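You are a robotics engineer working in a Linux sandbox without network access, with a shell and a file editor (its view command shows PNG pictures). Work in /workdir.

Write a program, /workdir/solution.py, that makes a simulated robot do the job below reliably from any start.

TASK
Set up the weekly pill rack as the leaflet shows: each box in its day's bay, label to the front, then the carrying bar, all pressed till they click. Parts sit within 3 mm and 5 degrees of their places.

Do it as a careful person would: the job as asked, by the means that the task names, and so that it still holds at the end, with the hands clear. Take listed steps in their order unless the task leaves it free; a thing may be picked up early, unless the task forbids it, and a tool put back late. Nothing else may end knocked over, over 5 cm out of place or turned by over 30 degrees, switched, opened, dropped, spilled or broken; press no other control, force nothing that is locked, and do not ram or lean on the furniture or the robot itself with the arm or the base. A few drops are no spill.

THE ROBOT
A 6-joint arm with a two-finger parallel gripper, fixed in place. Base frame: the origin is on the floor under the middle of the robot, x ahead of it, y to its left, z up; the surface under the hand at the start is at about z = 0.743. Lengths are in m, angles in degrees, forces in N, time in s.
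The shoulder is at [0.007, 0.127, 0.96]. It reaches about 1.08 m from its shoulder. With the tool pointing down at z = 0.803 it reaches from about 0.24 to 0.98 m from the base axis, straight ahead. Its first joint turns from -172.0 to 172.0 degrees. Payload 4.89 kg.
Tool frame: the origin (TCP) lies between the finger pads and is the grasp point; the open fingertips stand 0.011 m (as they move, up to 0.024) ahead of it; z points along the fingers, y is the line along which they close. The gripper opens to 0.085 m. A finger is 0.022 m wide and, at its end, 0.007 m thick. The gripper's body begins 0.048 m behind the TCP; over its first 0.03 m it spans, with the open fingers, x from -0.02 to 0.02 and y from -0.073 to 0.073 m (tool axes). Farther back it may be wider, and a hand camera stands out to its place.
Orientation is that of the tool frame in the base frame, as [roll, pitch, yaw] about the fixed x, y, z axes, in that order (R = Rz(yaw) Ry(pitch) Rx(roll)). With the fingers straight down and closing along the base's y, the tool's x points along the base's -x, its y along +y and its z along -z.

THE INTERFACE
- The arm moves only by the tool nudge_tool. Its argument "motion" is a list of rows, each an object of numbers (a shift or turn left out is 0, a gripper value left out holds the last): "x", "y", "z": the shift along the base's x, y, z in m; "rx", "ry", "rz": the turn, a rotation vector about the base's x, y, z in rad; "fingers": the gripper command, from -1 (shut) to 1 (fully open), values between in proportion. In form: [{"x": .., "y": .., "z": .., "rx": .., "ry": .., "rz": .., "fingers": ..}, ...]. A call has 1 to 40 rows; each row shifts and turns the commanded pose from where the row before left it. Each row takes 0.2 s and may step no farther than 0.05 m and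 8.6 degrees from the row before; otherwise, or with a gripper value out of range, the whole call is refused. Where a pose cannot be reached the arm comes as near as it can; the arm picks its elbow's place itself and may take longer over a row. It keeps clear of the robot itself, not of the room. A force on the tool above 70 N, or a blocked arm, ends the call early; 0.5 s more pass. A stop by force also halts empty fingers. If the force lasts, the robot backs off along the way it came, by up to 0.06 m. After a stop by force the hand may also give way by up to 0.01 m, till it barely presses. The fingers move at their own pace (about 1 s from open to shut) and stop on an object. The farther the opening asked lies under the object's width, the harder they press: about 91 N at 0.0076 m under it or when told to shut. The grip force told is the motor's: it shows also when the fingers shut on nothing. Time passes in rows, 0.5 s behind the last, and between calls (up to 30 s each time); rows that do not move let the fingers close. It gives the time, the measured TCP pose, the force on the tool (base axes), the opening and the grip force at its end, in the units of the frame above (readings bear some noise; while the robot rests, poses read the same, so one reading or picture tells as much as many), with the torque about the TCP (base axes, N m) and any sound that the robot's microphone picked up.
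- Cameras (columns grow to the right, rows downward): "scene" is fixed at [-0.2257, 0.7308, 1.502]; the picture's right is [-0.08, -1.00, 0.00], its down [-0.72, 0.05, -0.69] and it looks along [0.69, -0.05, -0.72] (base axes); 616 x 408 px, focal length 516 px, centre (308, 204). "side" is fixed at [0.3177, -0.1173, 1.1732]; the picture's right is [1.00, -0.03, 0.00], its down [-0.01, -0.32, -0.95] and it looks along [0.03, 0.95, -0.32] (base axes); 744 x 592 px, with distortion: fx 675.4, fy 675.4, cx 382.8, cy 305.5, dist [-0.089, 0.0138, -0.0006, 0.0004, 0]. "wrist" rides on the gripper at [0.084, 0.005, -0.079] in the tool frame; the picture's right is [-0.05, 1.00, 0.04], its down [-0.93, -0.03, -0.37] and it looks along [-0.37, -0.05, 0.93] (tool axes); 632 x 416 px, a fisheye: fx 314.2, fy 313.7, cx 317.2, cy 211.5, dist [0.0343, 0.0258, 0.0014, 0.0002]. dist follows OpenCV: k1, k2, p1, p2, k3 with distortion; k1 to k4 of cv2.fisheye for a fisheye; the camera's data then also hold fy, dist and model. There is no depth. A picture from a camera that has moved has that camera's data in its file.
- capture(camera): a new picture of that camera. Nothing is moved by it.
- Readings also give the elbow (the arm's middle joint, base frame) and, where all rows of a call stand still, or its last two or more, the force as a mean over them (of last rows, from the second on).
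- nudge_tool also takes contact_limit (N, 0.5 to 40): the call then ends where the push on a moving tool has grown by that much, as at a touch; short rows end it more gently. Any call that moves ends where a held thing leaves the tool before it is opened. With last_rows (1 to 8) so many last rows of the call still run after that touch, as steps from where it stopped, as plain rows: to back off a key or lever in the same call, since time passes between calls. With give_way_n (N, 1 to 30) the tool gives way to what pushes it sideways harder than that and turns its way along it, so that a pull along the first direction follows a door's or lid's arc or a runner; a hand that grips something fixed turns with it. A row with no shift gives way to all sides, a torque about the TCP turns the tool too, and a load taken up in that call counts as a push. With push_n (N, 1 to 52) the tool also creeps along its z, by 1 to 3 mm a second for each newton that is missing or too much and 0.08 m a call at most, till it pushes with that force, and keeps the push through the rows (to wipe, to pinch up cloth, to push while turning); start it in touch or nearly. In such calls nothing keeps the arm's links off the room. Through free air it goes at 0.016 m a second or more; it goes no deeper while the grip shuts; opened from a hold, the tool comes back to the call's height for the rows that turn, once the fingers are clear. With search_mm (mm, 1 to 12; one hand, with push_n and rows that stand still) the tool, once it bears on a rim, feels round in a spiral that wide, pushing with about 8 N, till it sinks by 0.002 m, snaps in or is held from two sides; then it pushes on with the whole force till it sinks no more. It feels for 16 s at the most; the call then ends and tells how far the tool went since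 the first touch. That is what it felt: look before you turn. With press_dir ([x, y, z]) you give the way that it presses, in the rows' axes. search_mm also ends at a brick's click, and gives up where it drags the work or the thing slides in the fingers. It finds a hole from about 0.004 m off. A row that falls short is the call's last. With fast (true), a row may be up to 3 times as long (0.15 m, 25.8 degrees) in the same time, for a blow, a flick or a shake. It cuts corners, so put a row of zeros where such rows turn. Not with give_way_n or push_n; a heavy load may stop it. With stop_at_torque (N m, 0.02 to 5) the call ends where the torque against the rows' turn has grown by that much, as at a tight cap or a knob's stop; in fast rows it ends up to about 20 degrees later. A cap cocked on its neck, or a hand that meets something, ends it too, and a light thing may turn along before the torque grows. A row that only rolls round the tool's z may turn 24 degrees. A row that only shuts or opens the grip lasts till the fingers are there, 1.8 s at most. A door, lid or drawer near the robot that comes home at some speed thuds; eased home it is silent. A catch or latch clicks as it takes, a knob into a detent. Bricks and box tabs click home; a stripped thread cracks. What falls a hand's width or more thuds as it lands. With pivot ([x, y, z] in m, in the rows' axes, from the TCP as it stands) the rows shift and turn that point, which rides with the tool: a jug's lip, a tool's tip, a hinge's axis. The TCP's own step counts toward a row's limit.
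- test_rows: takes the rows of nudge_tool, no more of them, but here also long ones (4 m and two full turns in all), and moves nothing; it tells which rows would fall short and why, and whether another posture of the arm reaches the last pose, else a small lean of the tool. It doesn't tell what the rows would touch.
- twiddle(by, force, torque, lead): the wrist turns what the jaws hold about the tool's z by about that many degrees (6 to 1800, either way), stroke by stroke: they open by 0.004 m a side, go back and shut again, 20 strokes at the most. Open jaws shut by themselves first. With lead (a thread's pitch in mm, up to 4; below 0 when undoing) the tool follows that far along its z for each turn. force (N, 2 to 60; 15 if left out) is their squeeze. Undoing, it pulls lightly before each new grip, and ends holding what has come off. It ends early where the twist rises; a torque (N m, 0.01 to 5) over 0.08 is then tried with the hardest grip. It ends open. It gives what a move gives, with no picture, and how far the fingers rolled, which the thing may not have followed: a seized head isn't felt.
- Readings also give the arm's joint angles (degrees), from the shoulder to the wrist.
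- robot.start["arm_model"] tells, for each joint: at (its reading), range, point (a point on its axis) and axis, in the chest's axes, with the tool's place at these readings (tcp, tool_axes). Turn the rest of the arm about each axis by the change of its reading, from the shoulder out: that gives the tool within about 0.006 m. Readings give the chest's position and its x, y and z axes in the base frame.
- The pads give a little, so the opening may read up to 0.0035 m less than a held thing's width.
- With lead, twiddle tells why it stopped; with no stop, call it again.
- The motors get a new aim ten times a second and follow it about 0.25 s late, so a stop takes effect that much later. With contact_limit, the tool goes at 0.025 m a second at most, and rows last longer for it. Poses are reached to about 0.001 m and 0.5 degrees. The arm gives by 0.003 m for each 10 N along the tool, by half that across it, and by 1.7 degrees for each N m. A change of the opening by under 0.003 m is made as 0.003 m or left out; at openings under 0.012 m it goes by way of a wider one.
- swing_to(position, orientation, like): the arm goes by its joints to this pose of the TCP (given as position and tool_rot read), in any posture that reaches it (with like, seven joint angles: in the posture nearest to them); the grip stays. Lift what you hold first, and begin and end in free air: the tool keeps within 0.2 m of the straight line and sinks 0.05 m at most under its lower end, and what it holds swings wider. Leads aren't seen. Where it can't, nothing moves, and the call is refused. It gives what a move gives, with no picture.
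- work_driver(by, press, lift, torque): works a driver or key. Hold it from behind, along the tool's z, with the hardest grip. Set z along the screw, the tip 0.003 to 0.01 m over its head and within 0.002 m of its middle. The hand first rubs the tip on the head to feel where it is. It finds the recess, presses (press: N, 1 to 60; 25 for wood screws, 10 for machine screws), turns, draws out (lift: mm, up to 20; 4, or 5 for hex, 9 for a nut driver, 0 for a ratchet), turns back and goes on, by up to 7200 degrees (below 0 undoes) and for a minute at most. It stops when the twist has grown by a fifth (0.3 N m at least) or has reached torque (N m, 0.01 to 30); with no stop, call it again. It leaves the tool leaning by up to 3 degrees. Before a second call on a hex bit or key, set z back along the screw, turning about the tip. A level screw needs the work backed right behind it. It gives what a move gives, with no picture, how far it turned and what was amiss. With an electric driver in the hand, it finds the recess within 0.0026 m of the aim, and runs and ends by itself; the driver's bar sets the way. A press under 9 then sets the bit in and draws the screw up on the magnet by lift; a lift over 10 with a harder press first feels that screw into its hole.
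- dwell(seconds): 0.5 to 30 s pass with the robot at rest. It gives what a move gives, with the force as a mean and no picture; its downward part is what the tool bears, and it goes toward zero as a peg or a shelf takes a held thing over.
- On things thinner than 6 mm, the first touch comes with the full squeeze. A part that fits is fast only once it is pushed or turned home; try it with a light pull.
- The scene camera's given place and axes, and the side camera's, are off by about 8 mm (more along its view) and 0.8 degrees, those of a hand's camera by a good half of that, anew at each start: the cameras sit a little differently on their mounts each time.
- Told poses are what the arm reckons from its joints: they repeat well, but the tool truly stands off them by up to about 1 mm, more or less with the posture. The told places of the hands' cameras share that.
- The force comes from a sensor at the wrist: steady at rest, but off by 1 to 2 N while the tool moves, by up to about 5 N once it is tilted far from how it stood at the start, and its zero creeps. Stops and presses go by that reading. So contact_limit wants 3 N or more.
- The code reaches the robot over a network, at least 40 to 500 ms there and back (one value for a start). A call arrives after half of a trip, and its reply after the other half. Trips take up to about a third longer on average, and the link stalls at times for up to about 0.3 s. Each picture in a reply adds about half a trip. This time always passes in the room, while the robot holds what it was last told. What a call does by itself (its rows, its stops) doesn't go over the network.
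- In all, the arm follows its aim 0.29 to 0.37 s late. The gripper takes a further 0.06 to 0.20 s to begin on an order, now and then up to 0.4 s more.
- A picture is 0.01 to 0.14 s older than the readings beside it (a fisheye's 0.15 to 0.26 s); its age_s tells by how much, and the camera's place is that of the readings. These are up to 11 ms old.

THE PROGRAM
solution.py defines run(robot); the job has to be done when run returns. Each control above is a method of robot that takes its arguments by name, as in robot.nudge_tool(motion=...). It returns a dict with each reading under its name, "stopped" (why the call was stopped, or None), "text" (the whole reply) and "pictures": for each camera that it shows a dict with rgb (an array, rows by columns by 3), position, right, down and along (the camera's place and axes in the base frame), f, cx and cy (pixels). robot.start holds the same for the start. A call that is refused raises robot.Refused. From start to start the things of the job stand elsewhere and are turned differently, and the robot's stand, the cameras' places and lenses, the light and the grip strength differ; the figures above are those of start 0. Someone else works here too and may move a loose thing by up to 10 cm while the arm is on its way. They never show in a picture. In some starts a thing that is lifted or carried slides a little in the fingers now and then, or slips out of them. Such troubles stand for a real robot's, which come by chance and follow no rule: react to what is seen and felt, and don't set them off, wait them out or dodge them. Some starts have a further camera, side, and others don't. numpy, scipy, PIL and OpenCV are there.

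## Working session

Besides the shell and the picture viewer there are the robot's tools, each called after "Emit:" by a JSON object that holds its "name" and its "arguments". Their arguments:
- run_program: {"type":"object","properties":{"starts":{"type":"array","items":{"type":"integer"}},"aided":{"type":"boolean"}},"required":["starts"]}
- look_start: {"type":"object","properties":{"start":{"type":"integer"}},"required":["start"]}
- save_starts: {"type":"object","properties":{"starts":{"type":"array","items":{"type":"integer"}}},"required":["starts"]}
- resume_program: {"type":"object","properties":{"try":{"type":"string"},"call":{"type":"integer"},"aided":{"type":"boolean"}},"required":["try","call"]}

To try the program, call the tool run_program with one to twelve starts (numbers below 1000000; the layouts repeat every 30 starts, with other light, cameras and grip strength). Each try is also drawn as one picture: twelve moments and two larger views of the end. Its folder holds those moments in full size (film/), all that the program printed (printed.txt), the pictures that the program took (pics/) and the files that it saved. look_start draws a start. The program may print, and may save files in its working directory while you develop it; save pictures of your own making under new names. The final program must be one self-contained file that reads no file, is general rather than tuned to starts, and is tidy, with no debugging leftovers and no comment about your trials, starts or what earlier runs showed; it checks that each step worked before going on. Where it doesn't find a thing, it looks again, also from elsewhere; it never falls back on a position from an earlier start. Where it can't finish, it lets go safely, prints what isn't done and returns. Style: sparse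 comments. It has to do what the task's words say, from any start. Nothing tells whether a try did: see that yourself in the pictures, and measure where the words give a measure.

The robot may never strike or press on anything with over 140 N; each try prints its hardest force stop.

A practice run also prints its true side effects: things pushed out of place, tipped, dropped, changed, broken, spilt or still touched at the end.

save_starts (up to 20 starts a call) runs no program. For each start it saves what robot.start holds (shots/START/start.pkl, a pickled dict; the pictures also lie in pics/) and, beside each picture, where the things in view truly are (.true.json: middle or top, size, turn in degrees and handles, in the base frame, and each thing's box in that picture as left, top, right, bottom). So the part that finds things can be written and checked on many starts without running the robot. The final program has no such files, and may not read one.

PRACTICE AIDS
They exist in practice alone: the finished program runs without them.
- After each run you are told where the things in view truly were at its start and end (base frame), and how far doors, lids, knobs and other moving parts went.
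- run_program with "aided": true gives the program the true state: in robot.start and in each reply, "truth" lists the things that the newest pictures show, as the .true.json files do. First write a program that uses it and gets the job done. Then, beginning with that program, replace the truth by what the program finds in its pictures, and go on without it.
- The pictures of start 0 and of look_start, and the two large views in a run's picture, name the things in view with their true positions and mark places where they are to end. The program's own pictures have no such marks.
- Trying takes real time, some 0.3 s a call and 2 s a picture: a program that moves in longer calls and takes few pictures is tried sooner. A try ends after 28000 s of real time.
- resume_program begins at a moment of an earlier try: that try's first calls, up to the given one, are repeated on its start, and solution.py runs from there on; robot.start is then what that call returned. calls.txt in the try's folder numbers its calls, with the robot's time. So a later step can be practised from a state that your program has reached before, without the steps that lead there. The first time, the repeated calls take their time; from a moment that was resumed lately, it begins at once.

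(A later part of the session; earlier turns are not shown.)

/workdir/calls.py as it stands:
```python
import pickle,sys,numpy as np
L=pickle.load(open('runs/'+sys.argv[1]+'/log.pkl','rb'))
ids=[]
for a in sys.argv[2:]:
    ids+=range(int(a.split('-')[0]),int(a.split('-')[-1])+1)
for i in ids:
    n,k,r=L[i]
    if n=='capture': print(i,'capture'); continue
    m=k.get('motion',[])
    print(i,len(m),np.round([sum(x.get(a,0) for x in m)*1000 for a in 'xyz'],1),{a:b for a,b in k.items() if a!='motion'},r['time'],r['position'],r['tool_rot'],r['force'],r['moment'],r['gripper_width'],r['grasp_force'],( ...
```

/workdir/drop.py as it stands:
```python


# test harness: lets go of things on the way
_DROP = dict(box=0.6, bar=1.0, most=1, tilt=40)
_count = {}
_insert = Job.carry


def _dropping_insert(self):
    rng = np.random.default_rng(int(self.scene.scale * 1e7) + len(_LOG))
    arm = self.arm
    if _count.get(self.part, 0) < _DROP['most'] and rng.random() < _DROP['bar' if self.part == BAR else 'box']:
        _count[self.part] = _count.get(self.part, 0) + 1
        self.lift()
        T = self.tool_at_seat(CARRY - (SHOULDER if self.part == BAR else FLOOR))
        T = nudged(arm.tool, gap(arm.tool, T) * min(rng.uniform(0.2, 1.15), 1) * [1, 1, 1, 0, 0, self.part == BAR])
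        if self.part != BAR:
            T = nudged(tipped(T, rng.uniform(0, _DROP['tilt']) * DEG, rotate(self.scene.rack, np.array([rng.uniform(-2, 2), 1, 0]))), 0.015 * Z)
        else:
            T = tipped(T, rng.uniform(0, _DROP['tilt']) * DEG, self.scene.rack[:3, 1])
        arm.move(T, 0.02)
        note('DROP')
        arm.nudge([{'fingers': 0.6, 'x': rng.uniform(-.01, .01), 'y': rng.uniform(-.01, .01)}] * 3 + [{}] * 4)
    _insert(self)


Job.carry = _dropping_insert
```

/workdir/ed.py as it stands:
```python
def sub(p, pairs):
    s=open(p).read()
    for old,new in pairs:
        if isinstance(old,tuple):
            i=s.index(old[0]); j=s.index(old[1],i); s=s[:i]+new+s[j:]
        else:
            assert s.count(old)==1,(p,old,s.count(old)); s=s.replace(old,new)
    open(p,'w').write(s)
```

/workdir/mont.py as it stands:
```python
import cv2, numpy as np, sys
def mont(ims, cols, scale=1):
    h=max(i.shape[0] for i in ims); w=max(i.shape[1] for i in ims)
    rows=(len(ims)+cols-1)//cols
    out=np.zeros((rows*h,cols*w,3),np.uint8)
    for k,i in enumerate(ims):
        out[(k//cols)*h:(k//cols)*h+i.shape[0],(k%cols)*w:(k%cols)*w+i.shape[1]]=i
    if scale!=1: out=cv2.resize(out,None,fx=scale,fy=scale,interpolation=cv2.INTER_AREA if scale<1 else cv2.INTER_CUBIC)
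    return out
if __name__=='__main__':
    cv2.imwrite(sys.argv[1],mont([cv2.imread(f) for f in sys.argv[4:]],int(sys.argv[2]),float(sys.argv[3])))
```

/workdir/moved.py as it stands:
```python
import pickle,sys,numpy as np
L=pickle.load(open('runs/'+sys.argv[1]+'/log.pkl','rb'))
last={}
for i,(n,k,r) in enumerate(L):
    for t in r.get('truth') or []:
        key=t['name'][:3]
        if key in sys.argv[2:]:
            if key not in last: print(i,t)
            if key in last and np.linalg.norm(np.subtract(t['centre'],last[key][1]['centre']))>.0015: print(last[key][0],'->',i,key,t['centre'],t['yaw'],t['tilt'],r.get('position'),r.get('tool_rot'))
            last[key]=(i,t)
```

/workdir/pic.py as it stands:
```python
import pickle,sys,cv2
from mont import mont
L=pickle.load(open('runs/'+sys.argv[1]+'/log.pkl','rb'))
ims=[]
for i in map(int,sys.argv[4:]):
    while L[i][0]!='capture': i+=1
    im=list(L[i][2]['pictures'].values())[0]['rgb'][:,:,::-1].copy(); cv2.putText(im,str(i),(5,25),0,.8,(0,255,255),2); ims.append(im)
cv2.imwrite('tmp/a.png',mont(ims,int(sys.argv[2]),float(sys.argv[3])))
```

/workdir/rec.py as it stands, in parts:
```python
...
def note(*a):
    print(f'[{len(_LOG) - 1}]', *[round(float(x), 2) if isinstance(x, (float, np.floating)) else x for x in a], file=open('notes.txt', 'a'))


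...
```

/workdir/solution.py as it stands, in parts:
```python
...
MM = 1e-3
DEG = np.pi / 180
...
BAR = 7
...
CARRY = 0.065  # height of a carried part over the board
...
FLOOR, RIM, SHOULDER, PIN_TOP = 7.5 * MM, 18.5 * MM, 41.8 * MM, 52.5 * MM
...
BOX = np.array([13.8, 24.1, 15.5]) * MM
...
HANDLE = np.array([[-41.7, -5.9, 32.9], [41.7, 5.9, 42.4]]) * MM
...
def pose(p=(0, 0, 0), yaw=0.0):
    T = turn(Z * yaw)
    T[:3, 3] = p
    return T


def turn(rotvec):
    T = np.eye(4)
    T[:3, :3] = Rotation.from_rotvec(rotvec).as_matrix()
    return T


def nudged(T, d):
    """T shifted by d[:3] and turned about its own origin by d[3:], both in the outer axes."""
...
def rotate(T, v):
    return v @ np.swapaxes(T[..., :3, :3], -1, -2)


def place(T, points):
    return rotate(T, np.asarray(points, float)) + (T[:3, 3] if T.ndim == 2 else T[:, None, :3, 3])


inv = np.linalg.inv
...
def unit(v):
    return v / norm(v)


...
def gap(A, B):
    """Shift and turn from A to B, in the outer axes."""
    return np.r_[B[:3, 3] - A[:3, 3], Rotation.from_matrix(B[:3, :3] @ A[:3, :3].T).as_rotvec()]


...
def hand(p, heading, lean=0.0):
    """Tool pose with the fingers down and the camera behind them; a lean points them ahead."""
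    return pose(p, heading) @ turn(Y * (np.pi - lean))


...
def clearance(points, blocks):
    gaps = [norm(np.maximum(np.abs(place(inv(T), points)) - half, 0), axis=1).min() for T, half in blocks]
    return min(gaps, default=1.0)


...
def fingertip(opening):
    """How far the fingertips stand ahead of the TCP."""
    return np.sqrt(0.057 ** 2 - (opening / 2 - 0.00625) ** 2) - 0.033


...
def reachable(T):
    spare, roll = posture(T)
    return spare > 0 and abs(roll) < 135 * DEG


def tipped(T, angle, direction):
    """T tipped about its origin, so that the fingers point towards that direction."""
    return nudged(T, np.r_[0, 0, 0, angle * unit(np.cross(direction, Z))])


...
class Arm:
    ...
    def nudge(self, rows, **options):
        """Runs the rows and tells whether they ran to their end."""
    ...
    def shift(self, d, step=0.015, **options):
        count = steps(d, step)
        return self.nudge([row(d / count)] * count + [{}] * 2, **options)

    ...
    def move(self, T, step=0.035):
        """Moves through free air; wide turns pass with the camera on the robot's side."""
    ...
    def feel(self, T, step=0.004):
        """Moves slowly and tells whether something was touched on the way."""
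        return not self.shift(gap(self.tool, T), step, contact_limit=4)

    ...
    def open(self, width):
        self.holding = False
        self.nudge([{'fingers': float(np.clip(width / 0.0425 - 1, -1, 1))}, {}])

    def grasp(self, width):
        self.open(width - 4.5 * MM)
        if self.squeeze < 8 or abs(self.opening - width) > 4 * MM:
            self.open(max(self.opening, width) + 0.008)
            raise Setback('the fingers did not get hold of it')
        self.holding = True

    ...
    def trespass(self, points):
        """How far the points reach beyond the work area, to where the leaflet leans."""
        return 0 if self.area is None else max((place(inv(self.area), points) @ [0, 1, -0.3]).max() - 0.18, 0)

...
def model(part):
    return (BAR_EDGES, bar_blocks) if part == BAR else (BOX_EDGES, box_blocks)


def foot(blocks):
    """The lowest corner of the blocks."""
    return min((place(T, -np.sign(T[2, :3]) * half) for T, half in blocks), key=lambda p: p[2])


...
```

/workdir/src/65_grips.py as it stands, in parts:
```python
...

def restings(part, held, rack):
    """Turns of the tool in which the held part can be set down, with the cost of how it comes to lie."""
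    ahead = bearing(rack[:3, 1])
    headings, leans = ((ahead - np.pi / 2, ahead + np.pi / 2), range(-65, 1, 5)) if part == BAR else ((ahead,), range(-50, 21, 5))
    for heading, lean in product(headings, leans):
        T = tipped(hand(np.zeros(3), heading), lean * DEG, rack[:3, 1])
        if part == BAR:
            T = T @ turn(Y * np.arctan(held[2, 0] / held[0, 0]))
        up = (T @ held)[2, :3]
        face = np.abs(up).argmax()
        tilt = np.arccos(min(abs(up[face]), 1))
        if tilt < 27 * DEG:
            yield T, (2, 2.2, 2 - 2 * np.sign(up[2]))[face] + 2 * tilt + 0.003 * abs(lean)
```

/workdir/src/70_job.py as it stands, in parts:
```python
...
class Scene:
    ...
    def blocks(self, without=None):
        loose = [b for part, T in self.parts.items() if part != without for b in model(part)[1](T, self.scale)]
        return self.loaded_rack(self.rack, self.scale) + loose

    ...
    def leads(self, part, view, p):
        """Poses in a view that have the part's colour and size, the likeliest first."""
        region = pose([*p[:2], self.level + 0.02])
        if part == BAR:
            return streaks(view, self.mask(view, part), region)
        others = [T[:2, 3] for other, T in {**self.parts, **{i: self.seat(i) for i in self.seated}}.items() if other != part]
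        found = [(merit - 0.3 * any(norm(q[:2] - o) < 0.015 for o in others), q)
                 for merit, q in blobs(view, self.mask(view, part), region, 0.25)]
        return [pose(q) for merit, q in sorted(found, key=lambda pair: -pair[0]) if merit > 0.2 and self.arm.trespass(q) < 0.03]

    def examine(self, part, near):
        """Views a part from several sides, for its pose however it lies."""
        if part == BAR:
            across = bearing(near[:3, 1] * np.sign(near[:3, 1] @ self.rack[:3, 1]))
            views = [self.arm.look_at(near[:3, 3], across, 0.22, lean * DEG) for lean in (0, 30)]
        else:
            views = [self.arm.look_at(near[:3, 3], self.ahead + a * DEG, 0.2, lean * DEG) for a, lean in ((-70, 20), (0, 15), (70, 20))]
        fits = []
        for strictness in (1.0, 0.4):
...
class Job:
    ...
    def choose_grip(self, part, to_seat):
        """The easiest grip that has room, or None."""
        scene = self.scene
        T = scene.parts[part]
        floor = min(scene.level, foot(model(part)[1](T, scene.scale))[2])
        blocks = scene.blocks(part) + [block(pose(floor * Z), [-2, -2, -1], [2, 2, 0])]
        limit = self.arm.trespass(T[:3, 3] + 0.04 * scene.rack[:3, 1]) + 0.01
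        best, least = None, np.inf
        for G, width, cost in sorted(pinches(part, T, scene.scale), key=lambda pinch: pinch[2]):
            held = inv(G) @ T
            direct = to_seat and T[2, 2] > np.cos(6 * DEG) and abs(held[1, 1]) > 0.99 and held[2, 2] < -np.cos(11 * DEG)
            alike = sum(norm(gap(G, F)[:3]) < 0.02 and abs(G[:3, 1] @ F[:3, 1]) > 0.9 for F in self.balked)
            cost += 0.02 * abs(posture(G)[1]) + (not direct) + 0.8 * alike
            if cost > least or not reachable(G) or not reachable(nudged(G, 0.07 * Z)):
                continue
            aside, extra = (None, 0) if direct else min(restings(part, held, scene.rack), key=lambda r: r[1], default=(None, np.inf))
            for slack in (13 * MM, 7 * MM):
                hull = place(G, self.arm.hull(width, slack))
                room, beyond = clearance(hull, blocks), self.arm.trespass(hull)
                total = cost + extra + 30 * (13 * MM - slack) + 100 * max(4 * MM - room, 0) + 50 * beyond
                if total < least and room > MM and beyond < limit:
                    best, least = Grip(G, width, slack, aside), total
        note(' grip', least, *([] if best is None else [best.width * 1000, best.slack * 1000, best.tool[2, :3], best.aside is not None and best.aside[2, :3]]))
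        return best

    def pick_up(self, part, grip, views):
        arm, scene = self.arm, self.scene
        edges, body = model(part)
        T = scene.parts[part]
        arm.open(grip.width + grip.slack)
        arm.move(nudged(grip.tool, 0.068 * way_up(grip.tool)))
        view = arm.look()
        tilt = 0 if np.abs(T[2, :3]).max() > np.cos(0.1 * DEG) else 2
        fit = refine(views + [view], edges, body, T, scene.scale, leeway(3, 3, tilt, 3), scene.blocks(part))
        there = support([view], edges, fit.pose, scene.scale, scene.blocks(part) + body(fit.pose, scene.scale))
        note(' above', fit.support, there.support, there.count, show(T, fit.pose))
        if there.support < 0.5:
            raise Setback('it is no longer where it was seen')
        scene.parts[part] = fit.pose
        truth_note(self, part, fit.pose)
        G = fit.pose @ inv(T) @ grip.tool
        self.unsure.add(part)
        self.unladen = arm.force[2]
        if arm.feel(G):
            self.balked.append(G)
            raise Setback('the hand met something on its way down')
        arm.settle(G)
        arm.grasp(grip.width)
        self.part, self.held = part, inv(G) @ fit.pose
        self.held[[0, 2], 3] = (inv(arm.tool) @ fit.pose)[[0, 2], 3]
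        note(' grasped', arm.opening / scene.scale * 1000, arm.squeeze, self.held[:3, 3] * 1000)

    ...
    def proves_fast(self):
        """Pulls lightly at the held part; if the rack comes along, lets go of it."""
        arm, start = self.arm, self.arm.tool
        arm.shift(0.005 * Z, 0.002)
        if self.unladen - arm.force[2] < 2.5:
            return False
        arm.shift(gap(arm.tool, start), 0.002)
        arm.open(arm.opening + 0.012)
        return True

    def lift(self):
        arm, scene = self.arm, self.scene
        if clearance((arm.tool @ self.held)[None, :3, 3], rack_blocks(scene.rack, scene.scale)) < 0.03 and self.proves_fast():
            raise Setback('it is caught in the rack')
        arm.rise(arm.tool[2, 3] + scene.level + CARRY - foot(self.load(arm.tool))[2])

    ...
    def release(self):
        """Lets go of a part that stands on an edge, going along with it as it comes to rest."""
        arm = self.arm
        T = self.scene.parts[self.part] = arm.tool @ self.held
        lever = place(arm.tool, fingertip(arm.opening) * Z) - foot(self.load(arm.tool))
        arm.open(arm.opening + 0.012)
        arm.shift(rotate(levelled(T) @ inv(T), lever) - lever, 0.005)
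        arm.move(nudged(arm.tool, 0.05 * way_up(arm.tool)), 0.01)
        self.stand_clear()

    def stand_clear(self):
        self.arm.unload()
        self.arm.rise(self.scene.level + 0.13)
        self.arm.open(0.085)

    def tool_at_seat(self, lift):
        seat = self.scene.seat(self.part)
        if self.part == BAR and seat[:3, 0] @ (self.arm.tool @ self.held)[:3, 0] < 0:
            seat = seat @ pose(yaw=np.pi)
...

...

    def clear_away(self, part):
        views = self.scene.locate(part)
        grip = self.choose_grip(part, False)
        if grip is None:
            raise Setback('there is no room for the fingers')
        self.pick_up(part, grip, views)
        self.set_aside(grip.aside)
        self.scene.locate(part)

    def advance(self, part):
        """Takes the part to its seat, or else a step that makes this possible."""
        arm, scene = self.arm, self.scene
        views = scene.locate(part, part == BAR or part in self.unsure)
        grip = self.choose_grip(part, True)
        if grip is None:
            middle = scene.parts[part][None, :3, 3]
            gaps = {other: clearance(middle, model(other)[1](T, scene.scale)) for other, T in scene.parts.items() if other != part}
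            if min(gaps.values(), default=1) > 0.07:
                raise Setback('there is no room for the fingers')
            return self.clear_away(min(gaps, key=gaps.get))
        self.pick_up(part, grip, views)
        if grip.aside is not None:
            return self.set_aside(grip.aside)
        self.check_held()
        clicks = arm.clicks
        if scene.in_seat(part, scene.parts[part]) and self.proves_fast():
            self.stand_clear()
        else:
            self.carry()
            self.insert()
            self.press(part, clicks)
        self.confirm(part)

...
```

```bash
cd /workdir && sed -n '/Sunday/,$p' runs/014_start14/notes.txt | grep "DROP\|exam\|grip\|SETB\|STOP" | cut -c1-140 | head -30; python moved.py 014_start14 sun | cut -c1-130; sed -n '/carrying/,$p' runs/014_start20/notes.txt | grep "DROP\|exam\|grip\|SETB" | cut -c1-140 | head -8; python moved.py 014_start20 car | cut -c1-130;  sed -n '/Wednesday/,/Thursday/p' runs/014_start9/notes.txt | grep "DROP\|exam\|grip\|SETB" | cut -c1-140; grep -c SEARCH runs/014*/notes.txt
```

```text
[353]  grip 0.01 48.08 13.0 [ 0.  0. -1.] False
[362] DROP
[363] SETBACK it slipped out of the fingers
[375]  examined 0.67 167 [122.76 225.27   5.47] [ 1. -0. -0.]
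[375]  grip 6.04 30.43 13.0 [-0.34 -0.   -0.94] [-0.34 -0.   -0.94]
[379] SETBACK the hand met something on its way down
[407]  examined 0.74 189 [122.46 225.24   5.46] [ 1. -0. -0.]
[407]  grip 6.83 30.43 13.0 [-0.34 -0.   -0.94] [-0.34  0.   -0.94]
[411] SETBACK the hand met something on its way down
[425]  examined 0.68 170 [122.75 224.79   5.6 ] [1. 0. 0.]
[425]  grip 7.63 30.43 13.0 [-0.34  0.   -0.94] [-0.34  0.   -0.94]
[429] SETBACK the hand met something on its way down
[443]  examined 0.71 177 [122.98 225.25   5.34] [ 1. -0.  0.]
[443]  grip 8.44 30.43 13.0 [-0.34  0.   -0.94] [-0.34  0.   -0.94]
[447] SETBACK the hand met something on its way down
[461]  examined 0.71 178 [122.81 224.93   5.2 ] [ 1.  0. -0.]
[461]  grip 9.23 30.43 13.0 [-0.34 -0.   -0.94] [-0.34 -0.   -0.94]
[465] SETBACK the hand met something on its way down
[479]  examined 0.7 174 [122.9  224.97   5.47] [ 1. -0. -0.]
[479]  grip 10.03 30.43 13.0 [-0.34 -0.   -0.94] [-0.34 -0.   -0.94]
[483] SETBACK the hand met something on its way down
[497]  examined 0.7 175 [122.78 225.35   5.21] [1. 0. 0.]
[497]  grip 10.84 30.43 13.0 [-0.34  0.   -0.94] [-0.34  0.   -0.94]
[501] SETBACK the hand met something on its way down
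[515]  examined 0.67 166 [122.84 224.91   5.89] [ 1.  0. -0.]
[515]  grip 11.61 30.43 13.0 [-0.34 -0.   -0.94] [-0.34 -0.   -0.94]
[519] SETBACK the hand met something on its way down
[533]  examined 0.72 180 [122.78 225.1    5.42] [ 1. -0. -0.]
[533]  grip 12.43 30.43 13.0 [-0.34 -0.   -0.94] [-0.34 -0.   -0.94]
[537] SETBACK the hand met something on its way down
0 {'name': 'sunday pill box', 'centre': [0.701, 0.582, 0.764], 'size': [0.028, 0.048, 0.031], 'yaw': -7.0, 'tilt': 0, 'foot_top_z'
360 -> 361 sun [0.701, 0.583, 0.829] -7.0 0 [0.7009, 0.5836, 0.8508] [179.9, 0.1, 173.4]
361 -> 362 sun [0.609, 0.586, 0.846] -7.0 22 [0.606, 0.5797, 0.866] [158.7, 4.9, 172.7]
362 -> 363 sun [0.747, 0.729, 0.755] -52.0 90 [0.6228, 0.5594, 0.8655] [158.7, 5.0, 172.7]
[511]  examined 0.96 588 [ -5.93 124.52   0.15] [ 0. -0.  1.]
[511]  grip 0.03 12.98 13.0 [ 0. -0. -1.] False
[523] DROP
[524] SETBACK it slipped out of the fingers
[534]  examined 0.86 482 [-10.2   77.01   8.5 ] [ 0.   -0.99  0.12]
[534]  grip inf
[534] SETBACK there is no room for the fingers
[543]  examined 0.89 504 [-10.21  77.14   8.5 ] [ 0.   -0.99  0.13]
0 {'name': 'carrying bar', 'centre': [0.479, 0.734, 0.775], 'size': [0.299, 0.017, 0.044], 'yaw': 141.0, 'tilt': 0, 'foot_top_z': 
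521 -> 522 car [0.48, 0.734, 0.84] 140.0 1 [0.4799, 0.7346, 0.8606] [-179.9, 0.0, -39.5]
522 -> 523 car [0.454, 0.705, 0.841] 138.0 12 [0.4498, 0.7019, 0.861] [-167.0, -0.8, -41.8]
523 -> 524 car [0.429, 0.688, 0.765] 138.0 82 [0.4269, 0.7174, 0.8609] [-167.0, -0.7, -41.8]
[171]  grip 0.03 49.54 13.0 [ 0. -0. -1.] False
[180] DROP
[181] SETBACK it slipped out of the fingers
[193]  examined 0.89 214 [-74.62  74.85  14.35] [-1. -0.  0.]
[193]  grip 3.01 31.35 13.0 [ 0. -0. -1.] [-0.  0. -1.]
[219]  examined 0.87 224 [   0.3  -180.22    5.49] [-1.  0.  0.]
[219]  grip 1.39 49.54 13.0 [-0.64 -0.   -0.77] [ 0.77  0.   -0.64]
[245]  examined 0.85 260 [   0.06 -179.6     7.72] [ 0. -0.  1.]
[245]  grip 0.0 49.54 13.0 [ 0.  0. -1.] False
[249] SETBACK the hand met something on its way down
[261]  examined 0.88 269 [  64.01 -165.56    7.36] [0. 0. 1.]
[261]  grip 0.01 49.54 13.0 [ 0. -0. -1.] False
runs/014_start14/notes.txt:0
runs/014_start20/notes.txt:0
runs/014_start9/notes.txt:0
```

```bash
cd /workdir && python calls.py 014_start14 376-381; python pic.py 014_start14 2 0.8 371 373 375 378; cp tmp/a.png tmp/b.png; python pic.py 014_start20 2 0.8 532 534; python -c "
import cv2,numpy as np
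cv2.imwrite('tmp/a.png',np.vstack([cv2.imread('tmp/b.png'),cv2.imread('tmp/a.png')]))"
```

```text
376 2 [0 0 0] {} 863.3 [0.7082, 0.6894, 0.8789] [-154.5, 24.5, -52.7] [-0.6, 0.2, 0.8] [-0.08, -0.07, -0.05] 0.0432 0.0  
377 14 [ 28.4  33.6 -22.7] {} 867.1 [0.7365, 0.7236, 0.8558] [179.9, 20.2, -142.1] [0.2, -0.6, 1.3] [0.02, 0.06, 0.02] 0.0432 0.0  
378 capture
379 19 [  0.1  -0.5 -67.6] {'contact_limit': 4} 870.6 [0.7363, 0.7236, 0.8259] [179.8, 20.2, -142.1] [-0.1, -0.8, 2.1] [0.03, 0.05, 0.01] 0.0432 0.0 stopped in row 10: the force on the tool changed by as much  
380 7 [ 0.   0.  53.7] {} 873.0 [0.7372, 0.7234, 0.8801] [179.9, 20.2, -142.1] [0.0, 0.3, 1.3] [-0.08, 0.03, -0.02] 0.0432 0.1  
381 2 [0 0 0] {} 875.1 [0.7372, 0.7234, 0.8801] [179.9, 20.2, -142.1] [0.1, 0.4, 1.6] [-0.11, 0.05, -0.03] 0.0852 0.0  
```

View /workdir/tmp/a.png

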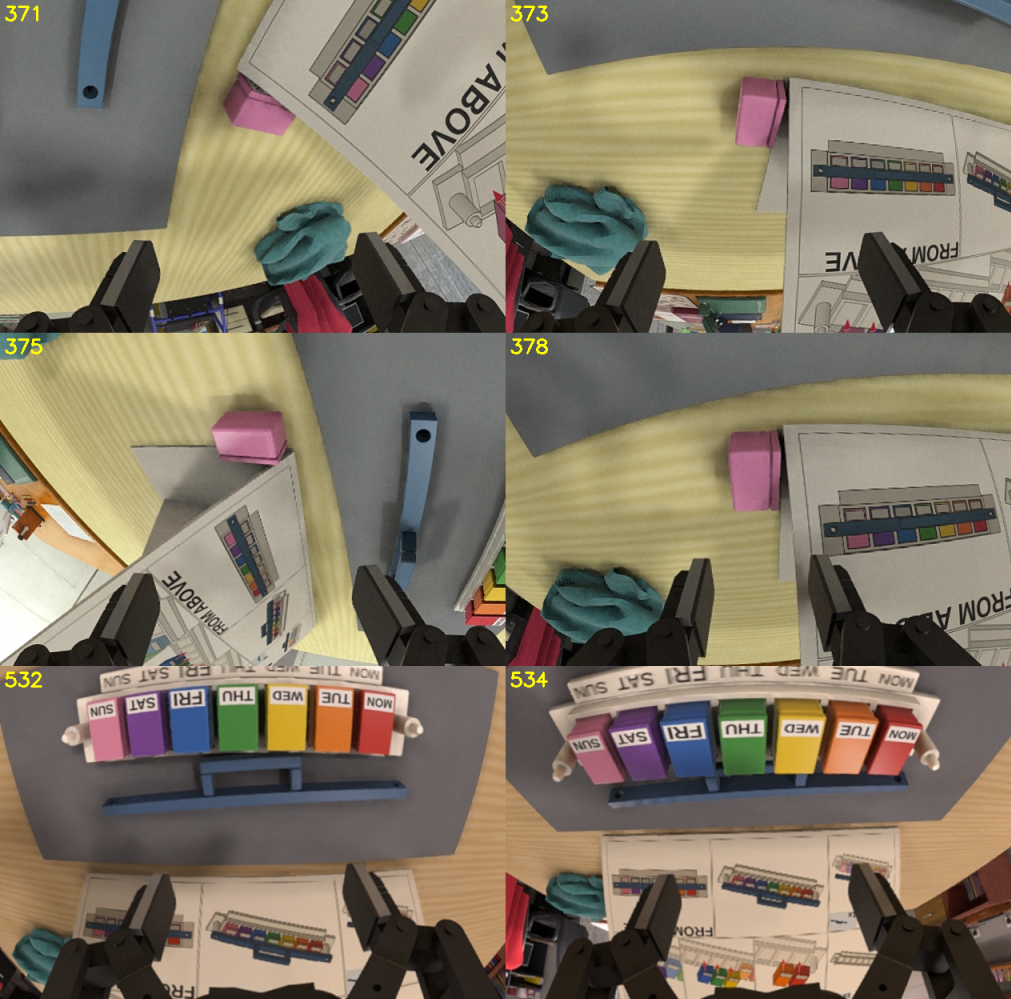

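```bash
cd /workdir && python - <<'E'
from ed import sub
sub('src/70_job.py',[
(('    def clear_away','    def advance'),'''    def drag(self, part):
        """Draws a part that cannot be gripped into the open, with shut fingers on top of it."""
        arm, scene = self.arm, self.scene
        edges, body = model(part)
        T, others, behind = scene.parts[part], scene.blocks(part), scene.rack[:3, 1]
        outline, hull = place(T, edges.points * scene.scale), arm.hull(0.004, 0)

        def room(points, enough):
            return min(clearance(points, others), enough) - arm.trespass(points + 0.02 * behind)

        way = max((0.035 * pose(yaw=a * DEG)[:3, 0] for a in range(0, 360, 15)),
                  key=lambda d: sum(room(outline + s * d, 0.04) + 0.1 * room(T[None, :3, 3] + s * d, 0.1) for s in (0.3, 0.6, 1)))
        tops = [np.r_[B[:2, 3], 2 * B[2, 3] - foot([(B, half)])[2]] for B, half in body(T, scene.scale)[:2]]
        hands = [tipped(hand(top, scene.ahead + a * DEG), lean * DEG, behind) @ pose(-fingertip(0) * Z)
                 for top, a, lean in product(tops, (0, 90, -90), (0, 20, 35))]
        G = max(hands, key=lambda G: reachable(nudged(G, 0.06 * Z)) + room(place(G, hull), 0.01) - 0.01 * G[2, 2])
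        note(' DRAG', rotate(inv(scene.rack), way) * 1000, G[2, :3], room(place(G, hull), 0.01) * 1000)
        arm.open(0.004)
        arm.move(nudged(G, 0.06 * Z))
        if arm.feel(nudged(G, -0.02 * Z)):
            arm.shift(way, 0.004, push_n=5, press_dir=[0, 0, -1])
            scene.parts[part] = nudged(T, way)
        self.balked.clear()
        self.unsure.add(part)
        self.stand_clear()

'''),
(('            middle = scene.parts[part][None','        self.pick_up(part, grip, views)\n        if grip.aside'),'            return self.drag(part)\n'),
("            if cost > least or not reachable(G)","            if cost > least or alike > 1 or not reachable(G)"),
("        arm.grasp(grip.width)\n","        arm.grasp(grip.width)\n        self.balked.clear()\n"),
("""        if arm.feel(G):
            self.balked.append(G)
""","""        self.balked.append(G)
        if arm.feel(G):
"""),
])
open('drop.py','w').write('''

# test harness: lets go of things on the way
_DROP = dict(box=0.0, bar=1.0, most=6, tilt=12)
ATTEMPTS = 40
_count = {}
_insert = Job.carry


def _dropping_insert(self):
    rng = np.random.default_rng(int(self.scene.scale * 1e7) + len(_LOG))
    arm = self.arm
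    if _count.get(self.part, 0) < _DROP['most'] and rng.random() < _DROP['bar' if self.part == BAR else 'box']:
        _count[self.part] = _count.get(self.part, 0) + 1
        self.lift()
        T = self.tool_at_seat(CARRY - (SHOULDER if self.part == BAR else FLOOR))
        if self.part != BAR:
            d = gap(arm.tool, T)
            T = nudged(arm.tool, d * min(rng.uniform(0.2, 1.15), 1) * [1, 1, 1, 0, 0, 0])
            T = tipped(T, rng.uniform(0, _DROP['tilt']) * DEG, rotate(self.scene.rack, np.array([rng.uniform(-2, 2), 1, 0])))
            v = unit(d[:3] * [1, 1, 0]) * rng.uniform(0, 0.02)
        else:
            v = self.scene.rack[:3, 1] * rng.uniform(-0.012, 0)
            T = nudged(T, np.r_[self.scene.rack[:3, 1] * rng.uniform(-0.03, 0.07), 0, 0, rng.uniform(-.12, .12)])
            T = tipped(T, rng.uniform(-1, 1) * _DROP['tilt'] * DEG, self.scene.rack[:3, 1])
        arm.move(nudged(T, -1.5 * v), 0.02)
        note('DROP')
        arm.nudge([{'fingers': arm.opening / .0425 - 0.7, 'x': v[0], 'y': v[1]}] * 3 + [{}] * 4)
    _insert(self)


Job.carry = _dropping_insert
''')
E
cat src/*.py rec.py drop.py > solution.py; python -c "import solution"; rm -rf runs/012*
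```

```text
(no output)
```

Emit:
{"name": "run_program", "arguments": {"starts": [20,22], "aided": true}}

```text
start 20: the program ran to its end; ended at 2551 s after 1143 calls; force stops 0; side effects: pill bar was dropped, not set down; picture: runs/015_start20/film.png
truly, at the start (base frame, m): monday pill box middle [0.27, 0.867, 0.769], turned -22.0 degrees; tuesday pill box middle [0.599, 0.585, 0.769], turned -47.0 degrees; wednesday pill box middle [0.264, 0.777, 0.769], turned -21.0 degrees; thursday pill box middle [0.58, 0.44, 0.769], turned -77.0 degrees; friday pill box middle [0.205, 0.807, 0.769], turned -52.0 degrees; saturday pill box middle [0.333, 0.841, 0.769], turned 128.0 degrees; sunday pill box middle [0.643, 0.54, 0.769], turned 1.0 degrees; carrying bar middle [0.479, 0.734, 0.775], turned 141.0 degrees; weighted week rack middle [0.389, 0.635, 0.78], turned -45.0 degrees; grey project board middle [0.425, 0.671, 0.749], turned -45.0 degrees
truly, at the end (base frame, m): monday pill box middle [0.331, 0.729, 0.777], turned -45.0 degrees; tuesday pill box middle [0.356, 0.704, 0.777], turned -46.0 degrees; wednesday pill box middle [0.38, 0.678, 0.777], turned -46.0 degrees; thursday pill box middle [0.405, 0.653, 0.777], turned -46.0 degrees; friday pill box middle [0.43, 0.627, 0.777], turned -46.0 degrees; saturday pill box middle [0.454, 0.601, 0.777], turned -46.0 degrees; sunday pill box middle [0.479, 0.576, 0.777], turned -46.0 degrees; carrying bar middle [0.306, 0.616, 0.76], turned 118.0 degrees; weighted week rack middle [0.398, 0.646, 0.78], turned -46.0 degrees; grey project board middle [0.425, 0.672, 0.749], turned -45.0 degrees; pill rack leaflet middle [0.586, 0.836, 0.878], turned -45.0 degrees
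carrying bar: it slipped out of the fingers
carrying bar: it is no longer where it was seen
carrying bar: it slipped out of the fingers
carrying bar: it slipped out of the fingers
carrying bar: it slipped out of the fingers
carrying bar: it slipped out of the fingers
Stopped: carrying bar could not be fitted
Not done: carrying bar

start 22: the program ran to its end; ended at 1259 s after 595 calls; force stops 0; side effects: none; picture: runs/015_start22/film.png
truly, at the start (base frame, m): monday pill box middle [0.788, 0.47, 0.756], turned -18.0 degrees; tuesday pill box middle [0.729, 0.495, 0.756], turned 119.0 degrees; wednesday pill box middle [0.35, 0.761, 0.756], turned 130.0 degrees; thursday pill box middle [0.399, 0.714, 0.756], turned -21.0 degrees; friday pill box middle [0.473, 0.785, 0.756], turned 88.0 degrees; saturday pill box middle [0.706, 0.376, 0.756], turned 178.0 degrees; sunday pill box middle [0.426, 0.839, 0.756], turned 100.0 degrees; carrying bar middle [0.643, 0.66, 0.762], turned 141.0 degrees
truly, at the end (base frame, m): monday pill box middle [0.477, 0.669, 0.764], turned -48.0 degrees; tuesday pill box middle [0.503, 0.641, 0.764], turned -48.0 degrees; wednesday pill box middle [0.528, 0.614, 0.764], turned -48.0 degrees; thursday pill box middle [0.553, 0.587, 0.764], turned -46.0 degrees; friday pill box middle [0.578, 0.56, 0.764], turned -47.0 degrees; saturday pill box middle [0.603, 0.533, 0.764], turned -47.0 degrees; sunday pill box middle [0.628, 0.506, 0.764], turned -47.0 degrees; carrying bar middle [0.553, 0.587, 0.806], turned 133.0 degrees; weighted week rack middle [0.546, 0.581, 0.767], turned -47.0 degrees; grey project board middle [0.578, 0.611, 0.735], turned -46.0 degrees; pill rack leaflet middle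 [0.685, 0.871, 0.864], turned -51.0 degrees
Friday box: the fingers did not get hold of it
carrying bar: it slipped out of the fingers
carrying bar: it slipped out of the fingers
carrying bar: it slipped out of the fingers
carrying bar: it slipped out of the fingers
carrying bar: it slipped out of the fingers
carrying bar: it slipped out of the fingers
All seven boxes and the carrying bar have clicked home.
```

```bash
cd /workdir && for r in 20 22; do sed -n '/carrying/,$p' runs/015_start$r/notes.txt | grep "DROP\|DRAG\|exam\|grip\|SETB\|heard\|SEARCH" | cut -c1-110 | head -75; echo; done
```

```text
[235]  examined 0.94 579 [ -6.2  123.94   0.25] [ 0. -0.  1.]
[235]  grip 0.03 12.99 13.0 [ 0. -0. -1.] False
[247] DROP
[248] SETBACK it slipped out of the fingers
[258]  examined 0.97 343 [10.44 50.63  9.25] [ 0.    1.   -0.07]
[258]  grip 2.78 10.96 13.0 [ 0.    0.07 -1.  ] [ 0.   -0.91 -0.42]
[284]  examined 0.91 575 [ -44.13 -170.2     5.19] [-0.02 -0.99 -0.13]
[284]  grip 2.7 10.96 13.0 [ 0.    0.13 -0.99] [ 0.01 -0.91 -0.42]
[306]  examined 0.91 577 [ -36.87 -173.19    1.08] [-0.   -1.   -0.05]
[306]  grip 2.69 10.96 13.0 [ 0.    0.05 -1.  ] [ 0.   -0.91 -0.42]
[327]  examined 0.91 574 [ -18.48 -185.75    5.38] [ 0.02  0.99 -0.12]
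[327]  grip 2.7 10.96 13.0 [ 0.    0.12 -0.99] [ 0.01 -0.91 -0.42]
[351]  examined 0.9 380 [ -51.08 -163.58    6.87] [ 0.03 -0.99 -0.16]
[351]  grip 2.77 10.96 13.0 [ 0.   -0.16 -0.99] [ 0.01  0.91 -0.42]
[373]  examined 0.93 590 [  38.98 -171.14    5.26] [ 0.02 -0.99 -0.11]
[373]  grip 2.65 10.96 13.0 [ 0.   -0.11 -0.99] [ 0.01  0.91 -0.42]
[397]  examined 0.93 586 [  26.42 -169.99    6.04] [ 0.03 -0.99 -0.13]
[397]  grip 2.65 10.96 13.0 [ 0.   -0.13 -0.99] [ 0.01  0.91 -0.42]
[417]  examined 0.96 406 [  52.88 -157.71    7.42] [ 0.03  0.99 -0.17]
[417]  grip 2.77 10.96 13.0 [ 0.    0.17 -0.99] [ 0.01 -0.91 -0.42]
[442]  examined 0.66 367 [ -38.19 -122.86   21.76] [0.16 0.74 0.65]
[442]  grip 2.09 10.96 13.0 [ 0.   -0.65 -0.76] [ 0.09 -0.91 -0.41]
[446] SETBACK it is no longer where it was seen
[456]  examined 0.96 349 [ -32.41 -132.19   28.98] [ 0.16 -0.8  -0.58]
[456]  grip 2.89 10.96 13.0 [ 0.   -0.58 -0.82] [ 0.08  0.91 -0.41]
[482]  examined 0.96 586 [  17.91 -168.34   -6.9 ] [ 0.   -0.01  1.  ]
[482]  grip 0.02 12.99 13.0 [ 0.   -0.01 -1.  ] False
[491] DROP
[492] SETBACK it slipped out of the fingers
[512]  examined 0.94 597 [  -0.72 -132.03    1.46] [-0.   -1.   -0.05]
[512]  grip 2.71 10.96 13.0 [ 0.   -0.05 -1.  ] [-0.    0.91 -0.42]
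[533]  examined 0.96 382 [  28.86 -142.99   11.53] [ 0.06  0.97 -0.24]
[533]  grip 2.77 10.96 13.0 [ 0.    0.24 -0.97] [ 0.02 -0.91 -0.42]
[558]  examined 0.9 569 [ -33.15 -167.27    6.24] [ 0.03  0.99 -0.14]
[558]  grip 2.69 10.96 13.0 [ 0.    0.14 -0.99] [ 0.01 -0.91 -0.42]
[579]  examined 0.91 382 [ -57.23 -149.48    7.22] [-0.03  0.99 -0.17]
[579]  grip 2.75 10.96 13.0 [ 0.   -0.17 -0.99] [ 0.01  0.91 -0.42]
[603]  examined 0.92 582 [  28.98 -181.66    1.68] [ 0.   -1.   -0.05]
[603]  grip 2.65 10.96 13.0 [ 0.   -0.05 -1.  ] [ 0.    0.91 -0.42]
[625]  examined 0.81 508 [   8.45 -152.97    9.72] [ 0.05 -0.98 -0.21]
[625]  grip 2.72 10.96 13.0 [ 0.   -0.21 -0.98] [ 0.02  0.91 -0.42]
[649]  examined 0.93 590 [  33.93 -175.13    2.01] [ 0.   -1.   -0.05]
[649]  grip 2.64 10.96 13.0 [ 0.   -0.05 -1.  ] [ 0.    0.91 -0.42]
[673]  examined 0.78 487 [  12.31 -148.93   10.69] [ 0.05 -0.97 -0.23]
[673]  grip 2.77 10.96 13.0 [ 0.   -0.23 -0.97] [ 0.02  0.91 -0.42]
[696]  examined 0.93 591 [  37.35 -164.71    6.23] [ 0.03 -0.99 -0.12]
[696]  grip 2.63 10.96 13.0 [ 0.   -0.12 -0.99] [ 0.01  0.91 -0.42]
[720]  examined 0.92 583 [  41.38 -166.83    6.24] [ 0.03 -0.99 -0.13]
[720]  grip 2.63 10.96 13.0 [ 0.   -0.13 -0.99] [ 0.01  0.91 -0.42]
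[744]  examined 0.94 593 [  28.56 -175.47    1.49] [ 0.   -1.   -0.04]
[744]  grip 2.65 10.96 13.0 [ 0.   -0.04 -1.  ] [ 0.    0.91 -0.42]
[768]  examined 0.93 588 [  40.35 -163.96    5.01] [ 0.02 -0.99 -0.11]
[768]  grip 2.66 10.96 13.0 [ 0.   -0.11 -0.99] [ 0.01  0.91 -0.42]
[788]  examined 0.93 589 [  32.09 -171.92    5.17] [ 0.02 -0.99 -0.11]
[788]  grip 2.66 10.96 13.0 [ 0.   -0.11 -0.99] [ 0.01  0.91 -0.42]
[810]  examined 0.92 584 [  27.53 -187.06    5.64] [ 0.02 -0.99 -0.11]
[810]  grip 2.66 10.96 13.0 [ 0.   -0.11 -0.99] [ 0.01  0.91 -0.42]
[832]  examined 0.92 583 [  25.2  -186.41    1.4 ] [ 0.   -1.   -0.05]
[832]  grip 2.65 10.96 13.0 [ 0.   -0.05 -1.  ] [ 0.    0.91 -0.42]
[854]  examined 0.78 484 [  15.14 -144.94   10.47] [ 0.05 -0.97 -0.23]
[854]  grip 2.75 10.96 13.0 [ 0.   -0.23 -0.97] [ 0.02  0.91 -0.42]
[878]  examined 0.94 579 [  43.83 -162.46   -2.91] [ 0.03 -0.04  1.  ]
[878]  grip 0.02 12.99 13.0 [ 0.   -0.04 -1.  ] False
[886] DROP
[887] SETBACK it slipped out of the fingers
[897]  examined 0.8 461 [  8.73 -37.95  18.54] [ 0.   -0.95 -0.3 ]
[897]  grip inf
[897]  DRAG [  0.24 -35.    -0.  ] [-0.  0. -1.] 10.0
[909]  examined 0.97 408 [   7.36 -146.48    2.49] [-0.    1.   -0.07]
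[909]  grip 2.8 10.96 13.0 [ 0.    0.07 -1.  ] [-0.   -0.91 -0.42]
[934]  examined 0.92 561 [ -19.91 -166.19   -3.79] [-0.03 -0.03  1.  ]
[934]  grip 0.02 12.99 13.0 [ 0.    0.03 -1.  ] False
[944] DROP
[945] SETBACK it slipped out of the fingers
[955]  examined 0.97 396 [ 0.01 65.75  9.57] [ 0.    1.   -0.07]

[279]  examined 0.96 588 [  9.82 124.06   0.36] [-0. -0.  1.]
[279]  grip 0.03 13.47 13.0 [ 0.  0. -1.] False
[291] DROP
[292] SETBACK it slipped out of the fingers
[302]  examined 0.9 547 [-0.12 -1.58 50.96] [-0.02 -0.33  0.94]
[302]  grip 1.03 13.47 13.0 [ 0.    0.33 -0.94] [ 0.02  0.   -1.  ]
[322]  examined 0.98 600 [   0.18 -179.91   -7.06] [-0. -0.  1.]
[322]  grip 0.03 13.47 13.0 [ 0.  0. -1.] False
[330] DROP
[331] SETBACK it slipped out of the fingers
[341]  examined 0.95 548 [-0.04  9.6  42.53] [ 0.01 -0.    1.  ]
[341]  grip 0.03 13.47 13.0 [ 0.  0. -1.] False
[350] DROP
[351] SETBACK it slipped out of the fingers
[361]  examined 0.98 411 [ 2.64 70.2   9.23] [-0.    1.   -0.07]
[361]  grip 2.77 11.37 13.0 [ 0.   -0.07 -1.  ] [ 0.    0.91 -0.42]
[383]  examined 0.93 591 [   1.68 -161.75    6.11] [ 0.03 -0.99 -0.12]
[383]  grip 2.6 11.37 13.0 [ 0.   -0.12 -0.99] [ 0.01  0.91 -0.42]
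[407]  examined 0.9 379 [  60.02 -141.75    7.17] [ 0.03  0.98 -0.17]
[407]  grip 2.77 11.37 13.0 [ 0.    0.17 -0.99] [ 0.01 -0.91 -0.42]
[431]  examined 0.95 583 [ -34.52 -150.36   -2.97] [-0.03 -0.04  1.  ]
[431]  grip 0.02 13.47 13.0 [ 0.    0.04 -1.  ] False
[443] DROP
[444] SETBACK it slipped out of the fingers
[454]  examined 0.96 579 [ 0.66 22.96 41.12] [-0. -0.  1.]
[454]  grip 0.03 13.47 13.0 [ 0.  0. -1.] False
[467] DROP
[468] SETBACK it slipped out of the fingers
[478]  examined 0.98 413 [-0.14 86.9   9.54] [-0.    1.   -0.07]
[478]  grip 2.76 11.37 13.0 [ 0.    0.07 -1.  ] [-0.   -0.91 -0.42]
[499]  examined 0.94 592 [ -25.78 -172.12    1.71] [-0.   -1.   -0.05]
[499]  grip 2.65 11.37 13.0 [ 0.    0.05 -1.  ] [ 0.   -0.91 -0.42]
[523]  examined 0.94 578 [ -42.48 -155.14   -3.05] [-0.03 -0.04  1.  ]
[523]  grip 0.02 13.47 13.0 [ 0.    0.04 -1.  ] False
[531] DROP
[532] SETBACK it slipped out of the fingers
[542]  examined 0.98 412 [13.4  67.72  9.3 ] [-0.    1.   -0.07]
[542]  grip 2.76 11.37 13.0 [ 0.   -0.07 -1.  ] [ 0.    0.91 -0.42]
[567]  examined 0.97 596 [  35.31 -166.35   -7.55] [-0. -0.  1.]
[567]  grip 0.03 13.47 13.0 [ 0. -0. -1.] False
[587]    heard snap
```

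```bash
cd /workdir && python moved.py 015_start20 car | cut -c1-130 | sed -n 5,32p; python calls.py 015_start20 268-276
```

```text
267 -> 268 car [0.454, 0.686, 0.766] 134.0 93 [0.4667, 0.6983, 0.7859] [175.9, -0.1, -45.7]
268 -> 269 car [0.454, 0.686, 0.827] 134.0 93 [0.4668, 0.6984, 0.847] [175.9, -0.1, -45.7]
269 -> 270 car [0.26, 0.504, 0.826] 134.0 93 [0.2731, 0.5165, 0.8464] [175.9, -0.1, -45.7]
270 -> 271 car [0.257, 0.524, 0.835] 62.0 90 [0.2715, 0.516, 0.857] [179.8, 0.3, -117.8]
271 -> 272 car [0.263, 0.509, 0.842] -45.0 24 [0.2718, 0.5178, 0.8659] [-114.9, -0.2, 135.1]
272 -> 273 car [0.263, 0.509, 0.769] -45.0 24 [0.2719, 0.5179, 0.793] [-114.8, 0.0, 135.1]
273 -> 274 car [0.268, 0.515, 0.769] -45.0 8 [0.2719, 0.5179, 0.793] [-114.8, 0.0, 135.1]
274 -> 275 car [0.28, 0.527, 0.769] -49.0 16 [0.2834, 0.5293, 0.7942] [-114.8, 0.0, 135.1]
275 -> 276 car [0.308, 0.558, 0.788] -58.0 18 [0.3138, 0.5601, 0.8144] [-114.6, 0.0, 135.2]
276 -> 277 car [0.309, 0.559, 0.857] -57.0 17 [0.3155, 0.5612, 0.8837] [-115.0, 0.0, 135.1]
277 -> 278 car [0.327, 0.577, 0.834] -57.0 20 [0.3154, 0.5611, 0.8834] [-114.9, 0.0, 135.1]
278 -> 279 car [0.243, 0.532, 0.756] -4.0 98 [0.2657, 0.5183, 0.9381] [-179.9, 0.0, -134.7]
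291 -> 292 car [0.243, 0.531, 0.829] -4.0 98 [0.2415, 0.5124, 0.8473] [173.0, -0.2, 176.0]
292 -> 293 car [0.273, 0.536, 0.828] -4.0 98 [0.2717, 0.5173, 0.847] [172.8, 0.2, 176.0]
293 -> 294 car [0.263, 0.509, 0.842] -45.0 26 [0.2712, 0.5171, 0.8659] [-115.0, -0.7, 134.0]
294 -> 295 car [0.263, 0.509, 0.769] -45.0 26 [0.2714, 0.5168, 0.7931] [-114.9, -0.7, 133.5]
295 -> 296 car [0.268, 0.514, 0.769] -45.0 8 [0.2714, 0.5168, 0.793] [-114.9, -0.7, 133.5]
296 -> 297 car [0.281, 0.527, 0.769] -50.0 17 [0.2839, 0.5285, 0.7938] [-114.9, -0.7, 133.5]
297 -> 298 car [0.309, 0.558, 0.789] -58.0 16 [0.3144, 0.5589, 0.8145] [-114.8, -0.7, 133.6]
298 -> 299 car [0.31, 0.559, 0.857] -58.0 16 [0.3155, 0.5604, 0.8832] [-114.9, -0.7, 133.5]
299 -> 300 car [0.328, 0.576, 0.835] -57.0 19 [0.3154, 0.5603, 0.8836] [-114.9, -0.7, 133.5]
300 -> 301 car [0.245, 0.524, 0.754] -6.0 93 [0.2666, 0.5171, 0.9384] [-180.0, 0.0, -134.9]
312 -> 313 car [0.245, 0.524, 0.826] -6.0 93 [0.2436, 0.5062, 0.8461] [177.2, -0.1, 174.5]
313 -> 314 car [0.272, 0.535, 0.826] -6.0 93 [0.2702, 0.5175, 0.8463] [177.4, -0.2, 174.5]
314 -> 315 car [0.262, 0.508, 0.842] -45.0 25 [0.2705, 0.5165, 0.8656] [-115.0, 0.3, 135.3]
315 -> 316 car [0.262, 0.508, 0.769] -45.0 25 [0.2701, 0.5161, 0.7929] [-115.0, 0.0, 134.9]
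316 -> 317 car [0.267, 0.513, 0.769] -45.0 9 [0.2701, 0.5161, 0.793] [-115.0, 0.0, 134.9]
317 -> 318 car [0.279, 0.525, 0.769] -39.0 17 [0.2815, 0.5278, 0.794] [-115.0, 0.0, 134.9]
268 5 [0. 0. 5.] {} 522.7 [0.4667, 0.6983, 0.7859] [175.9, -0.1, -45.7] [-0.3, 0.4, -0.5] [-0.03, -0.06, 0.0] 0.0115 46.0  
269 8 [ 0.   0.  60.6] {} 525.1 [0.4668, 0.6984, 0.847] [175.9, -0.1, -45.7] [-0.4, 0.2, -0.3] [0.0, -0.08, 0.0] 0.0115 45.9  
270 17 [-195.3 -181.5    0. ] {} 529.3 [0.2731, 0.5165, 0.8464] [175.9, -0.1, -45.7] [-0.1, 0.5, -0.2] [-0.05, -0.03, 0.0] 0.0115 46.2  
271 12 [-0.8  0.2  9.5] {} 532.5 [0.2715, 0.516, 0.857] [179.8, 0.3, -117.8] [-0.2, -0.2, -0.5] [0.03, -0.04, 0.0] 0.0115 45.5  
272 18 [0.  0.9 8.4] {} 537.0 [0.2718, 0.5178, 0.8659] [-114.9, -0.2, 135.1] [1.4, 2.9, -1.8] [-0.26, 0.18, 0.15] 0.0115 45.6  
273 24 [ -0.3  -0.9 -85.5] {'contact_limit': 4} 541.8 [0.2719, 0.5179, 0.793] [-114.8, 0.0, 135.1] [1.0, 3.0, -1.0] [-0.28, 0.16, 0.21] 0.0115 45.9 stopped in row 21: the force on the tool changed by as much  
274 2 [0 0 0] {} 543.4 [0.2719, 0.5179, 0.793] [-114.8, 0.0, 135.1] [1.1, 2.8, -1.2] [-0.24, 0.14, 0.17] 0.0232 0.0  
275 6 [11.6 11.7  1. ] {} 545.4 [0.2834, 0.5293, 0.7942] [-114.8, 0.0, 135.1] [1.3, 2.9, -1.7] [-0.31, 0.21, 0.17] 0.0232 0.2  
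276 8 [32.  32.2 21. ] {} 547.8 [0.3138, 0.5601, 0.8144] [-114.6, 0.0, 135.2] [-3.0, -1.3, -1.8] [-0.38, 0.25, 0.15] 0.0232 0.1  
```

```bash
cd /workdir && python - <<'E'
from ed import sub
sub('src/70_job.py',[
("""        arm.open(arm.opening + 0.012)
        arm.shift(rotate(levelled""","""        arm.open(arm.opening + 0.021)
        arm.shift(rotate(levelled"""),
('"""Lets go of a part that stands on an edge, going along with it as it comes to rest."""','"""Lets go of the part; if it stood on an edge, the fingers follow it upright before they leave."""'),
])
sub('src/65_grips.py',[
(("    if part == BAR:\n        T, widths","def restings"),'''    if part == BAR:
        T, kinds = T @ pose(HANDLE.mean(0) * scale), [(1, 12.8, (20, 12, 6, 3)), (2, 10.8, (1,))]
    else:
        kinds = [(axis, width, (-0.5, 2, -4, -8, -12)) for axis, width in enumerate((28.5, 49.3, 31.2))]
    for (axis, width, depths), sign, lean in product(kinds, (1, -1), range(-50, 41, 5)):
        y, width = sign * T[:3, axis], width * MM * scale
        for depth in depths if abs(y[2]) < 0.72 else ():
            G, x = pose(T[:3, 3]), unit(np.cross(Z, y))
            G[:3, :3] = np.c_[x, y, np.cross(x, y)]
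            G = G @ turn(-lean * DEG * Y) @ pose((depth * MM - fingertip(width)) * Z)
            if part == BAR or np.abs(G[:3, 2] @ T[:3, :3]).dot(BOX) + depth * MM > 7 * MM:
                yield G, width, 0.005 * abs(lean) + 0.03 * abs(depth - depths[0])


''')])
E
sed -i 's/^ATTEMPTS = 40/ATTEMPTS = 24/' drop.py; cat src/*.py rec.py drop.py > solution.py; python -c "import solution"; python calls.py 015_start20 898-902; python moved.py 015_start20 car | grep -A3 "^899\|^900" | cut -c1-120 | head -5
```

```text
898 2 [0 0 0] {} 1986.9 [0.3279, 0.5625, 0.8894] [179.8, 30.3, -136.7] [-1.2, -0.6, 1.3] [0.0, -0.07, -0.04] 0.0045 0.1  
899 7 [ 26.6  28.4 -38.6] {} 1989.1 [0.3543, 0.5904, 0.8506] [179.8, -0.1, -135.5] [-1.0, 0.2, 0.1] [-0.04, -0.14, -0.02] 0.0045 0.2  
900 22 [  0.2   0.5 -79.8] {'contact_limit': 4} 1993.0 [0.3544, 0.5905, 0.7934] [-179.7, 0.2, -134.9] [-0.8, 0.0, 0.3] [0.0, -0.12, 0.0] 0.0 22.4 stopped in row 16: the force on the tool changed by as much  
901 11 [-24.7 -24.7   0. ] {'push_n': 5, 'press_dir': [0, 0, -1]} 1996.0 [0.3296, 0.5662, 0.785] [-179.7, 0.1, -134.9] [-1.0, 0.2, 0.8] [-0.03, -0.13, -0.01] 0.004 0.1  
902 10 [ 0.   0.  98.3] {} 1998.9 [0.3295, 0.5663, 0.8831] [-179.7, 0.2, -134.9] [-0.9, 0.4, 0.2] [-0.06, -0.12, -0.02] 0.004 0.1  
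900 -> 901 car [0.345, 0.582, 0.775] 133.0 175 [0.3296, 0.5662, 0.785] [-179.7, 0.1, -134.9]
901 -> 902 car [0.319, 0.556, 0.754] 133.0 93 [0.3295, 0.5663, 0.8831] [-179.7, 0.2, -134.9]
918 -> 919 car [0.318, 0.556, 0.827] 133.0 93 [0.3322, 0.5676, 0.8466] [175.4, 0.3, -47.0]
919 -> 920 car [0.262, 0.512, 0.827] 133.0 93 [0.276, 0.5234, 0.8471] [175.4, 0.3, -47.0]
```

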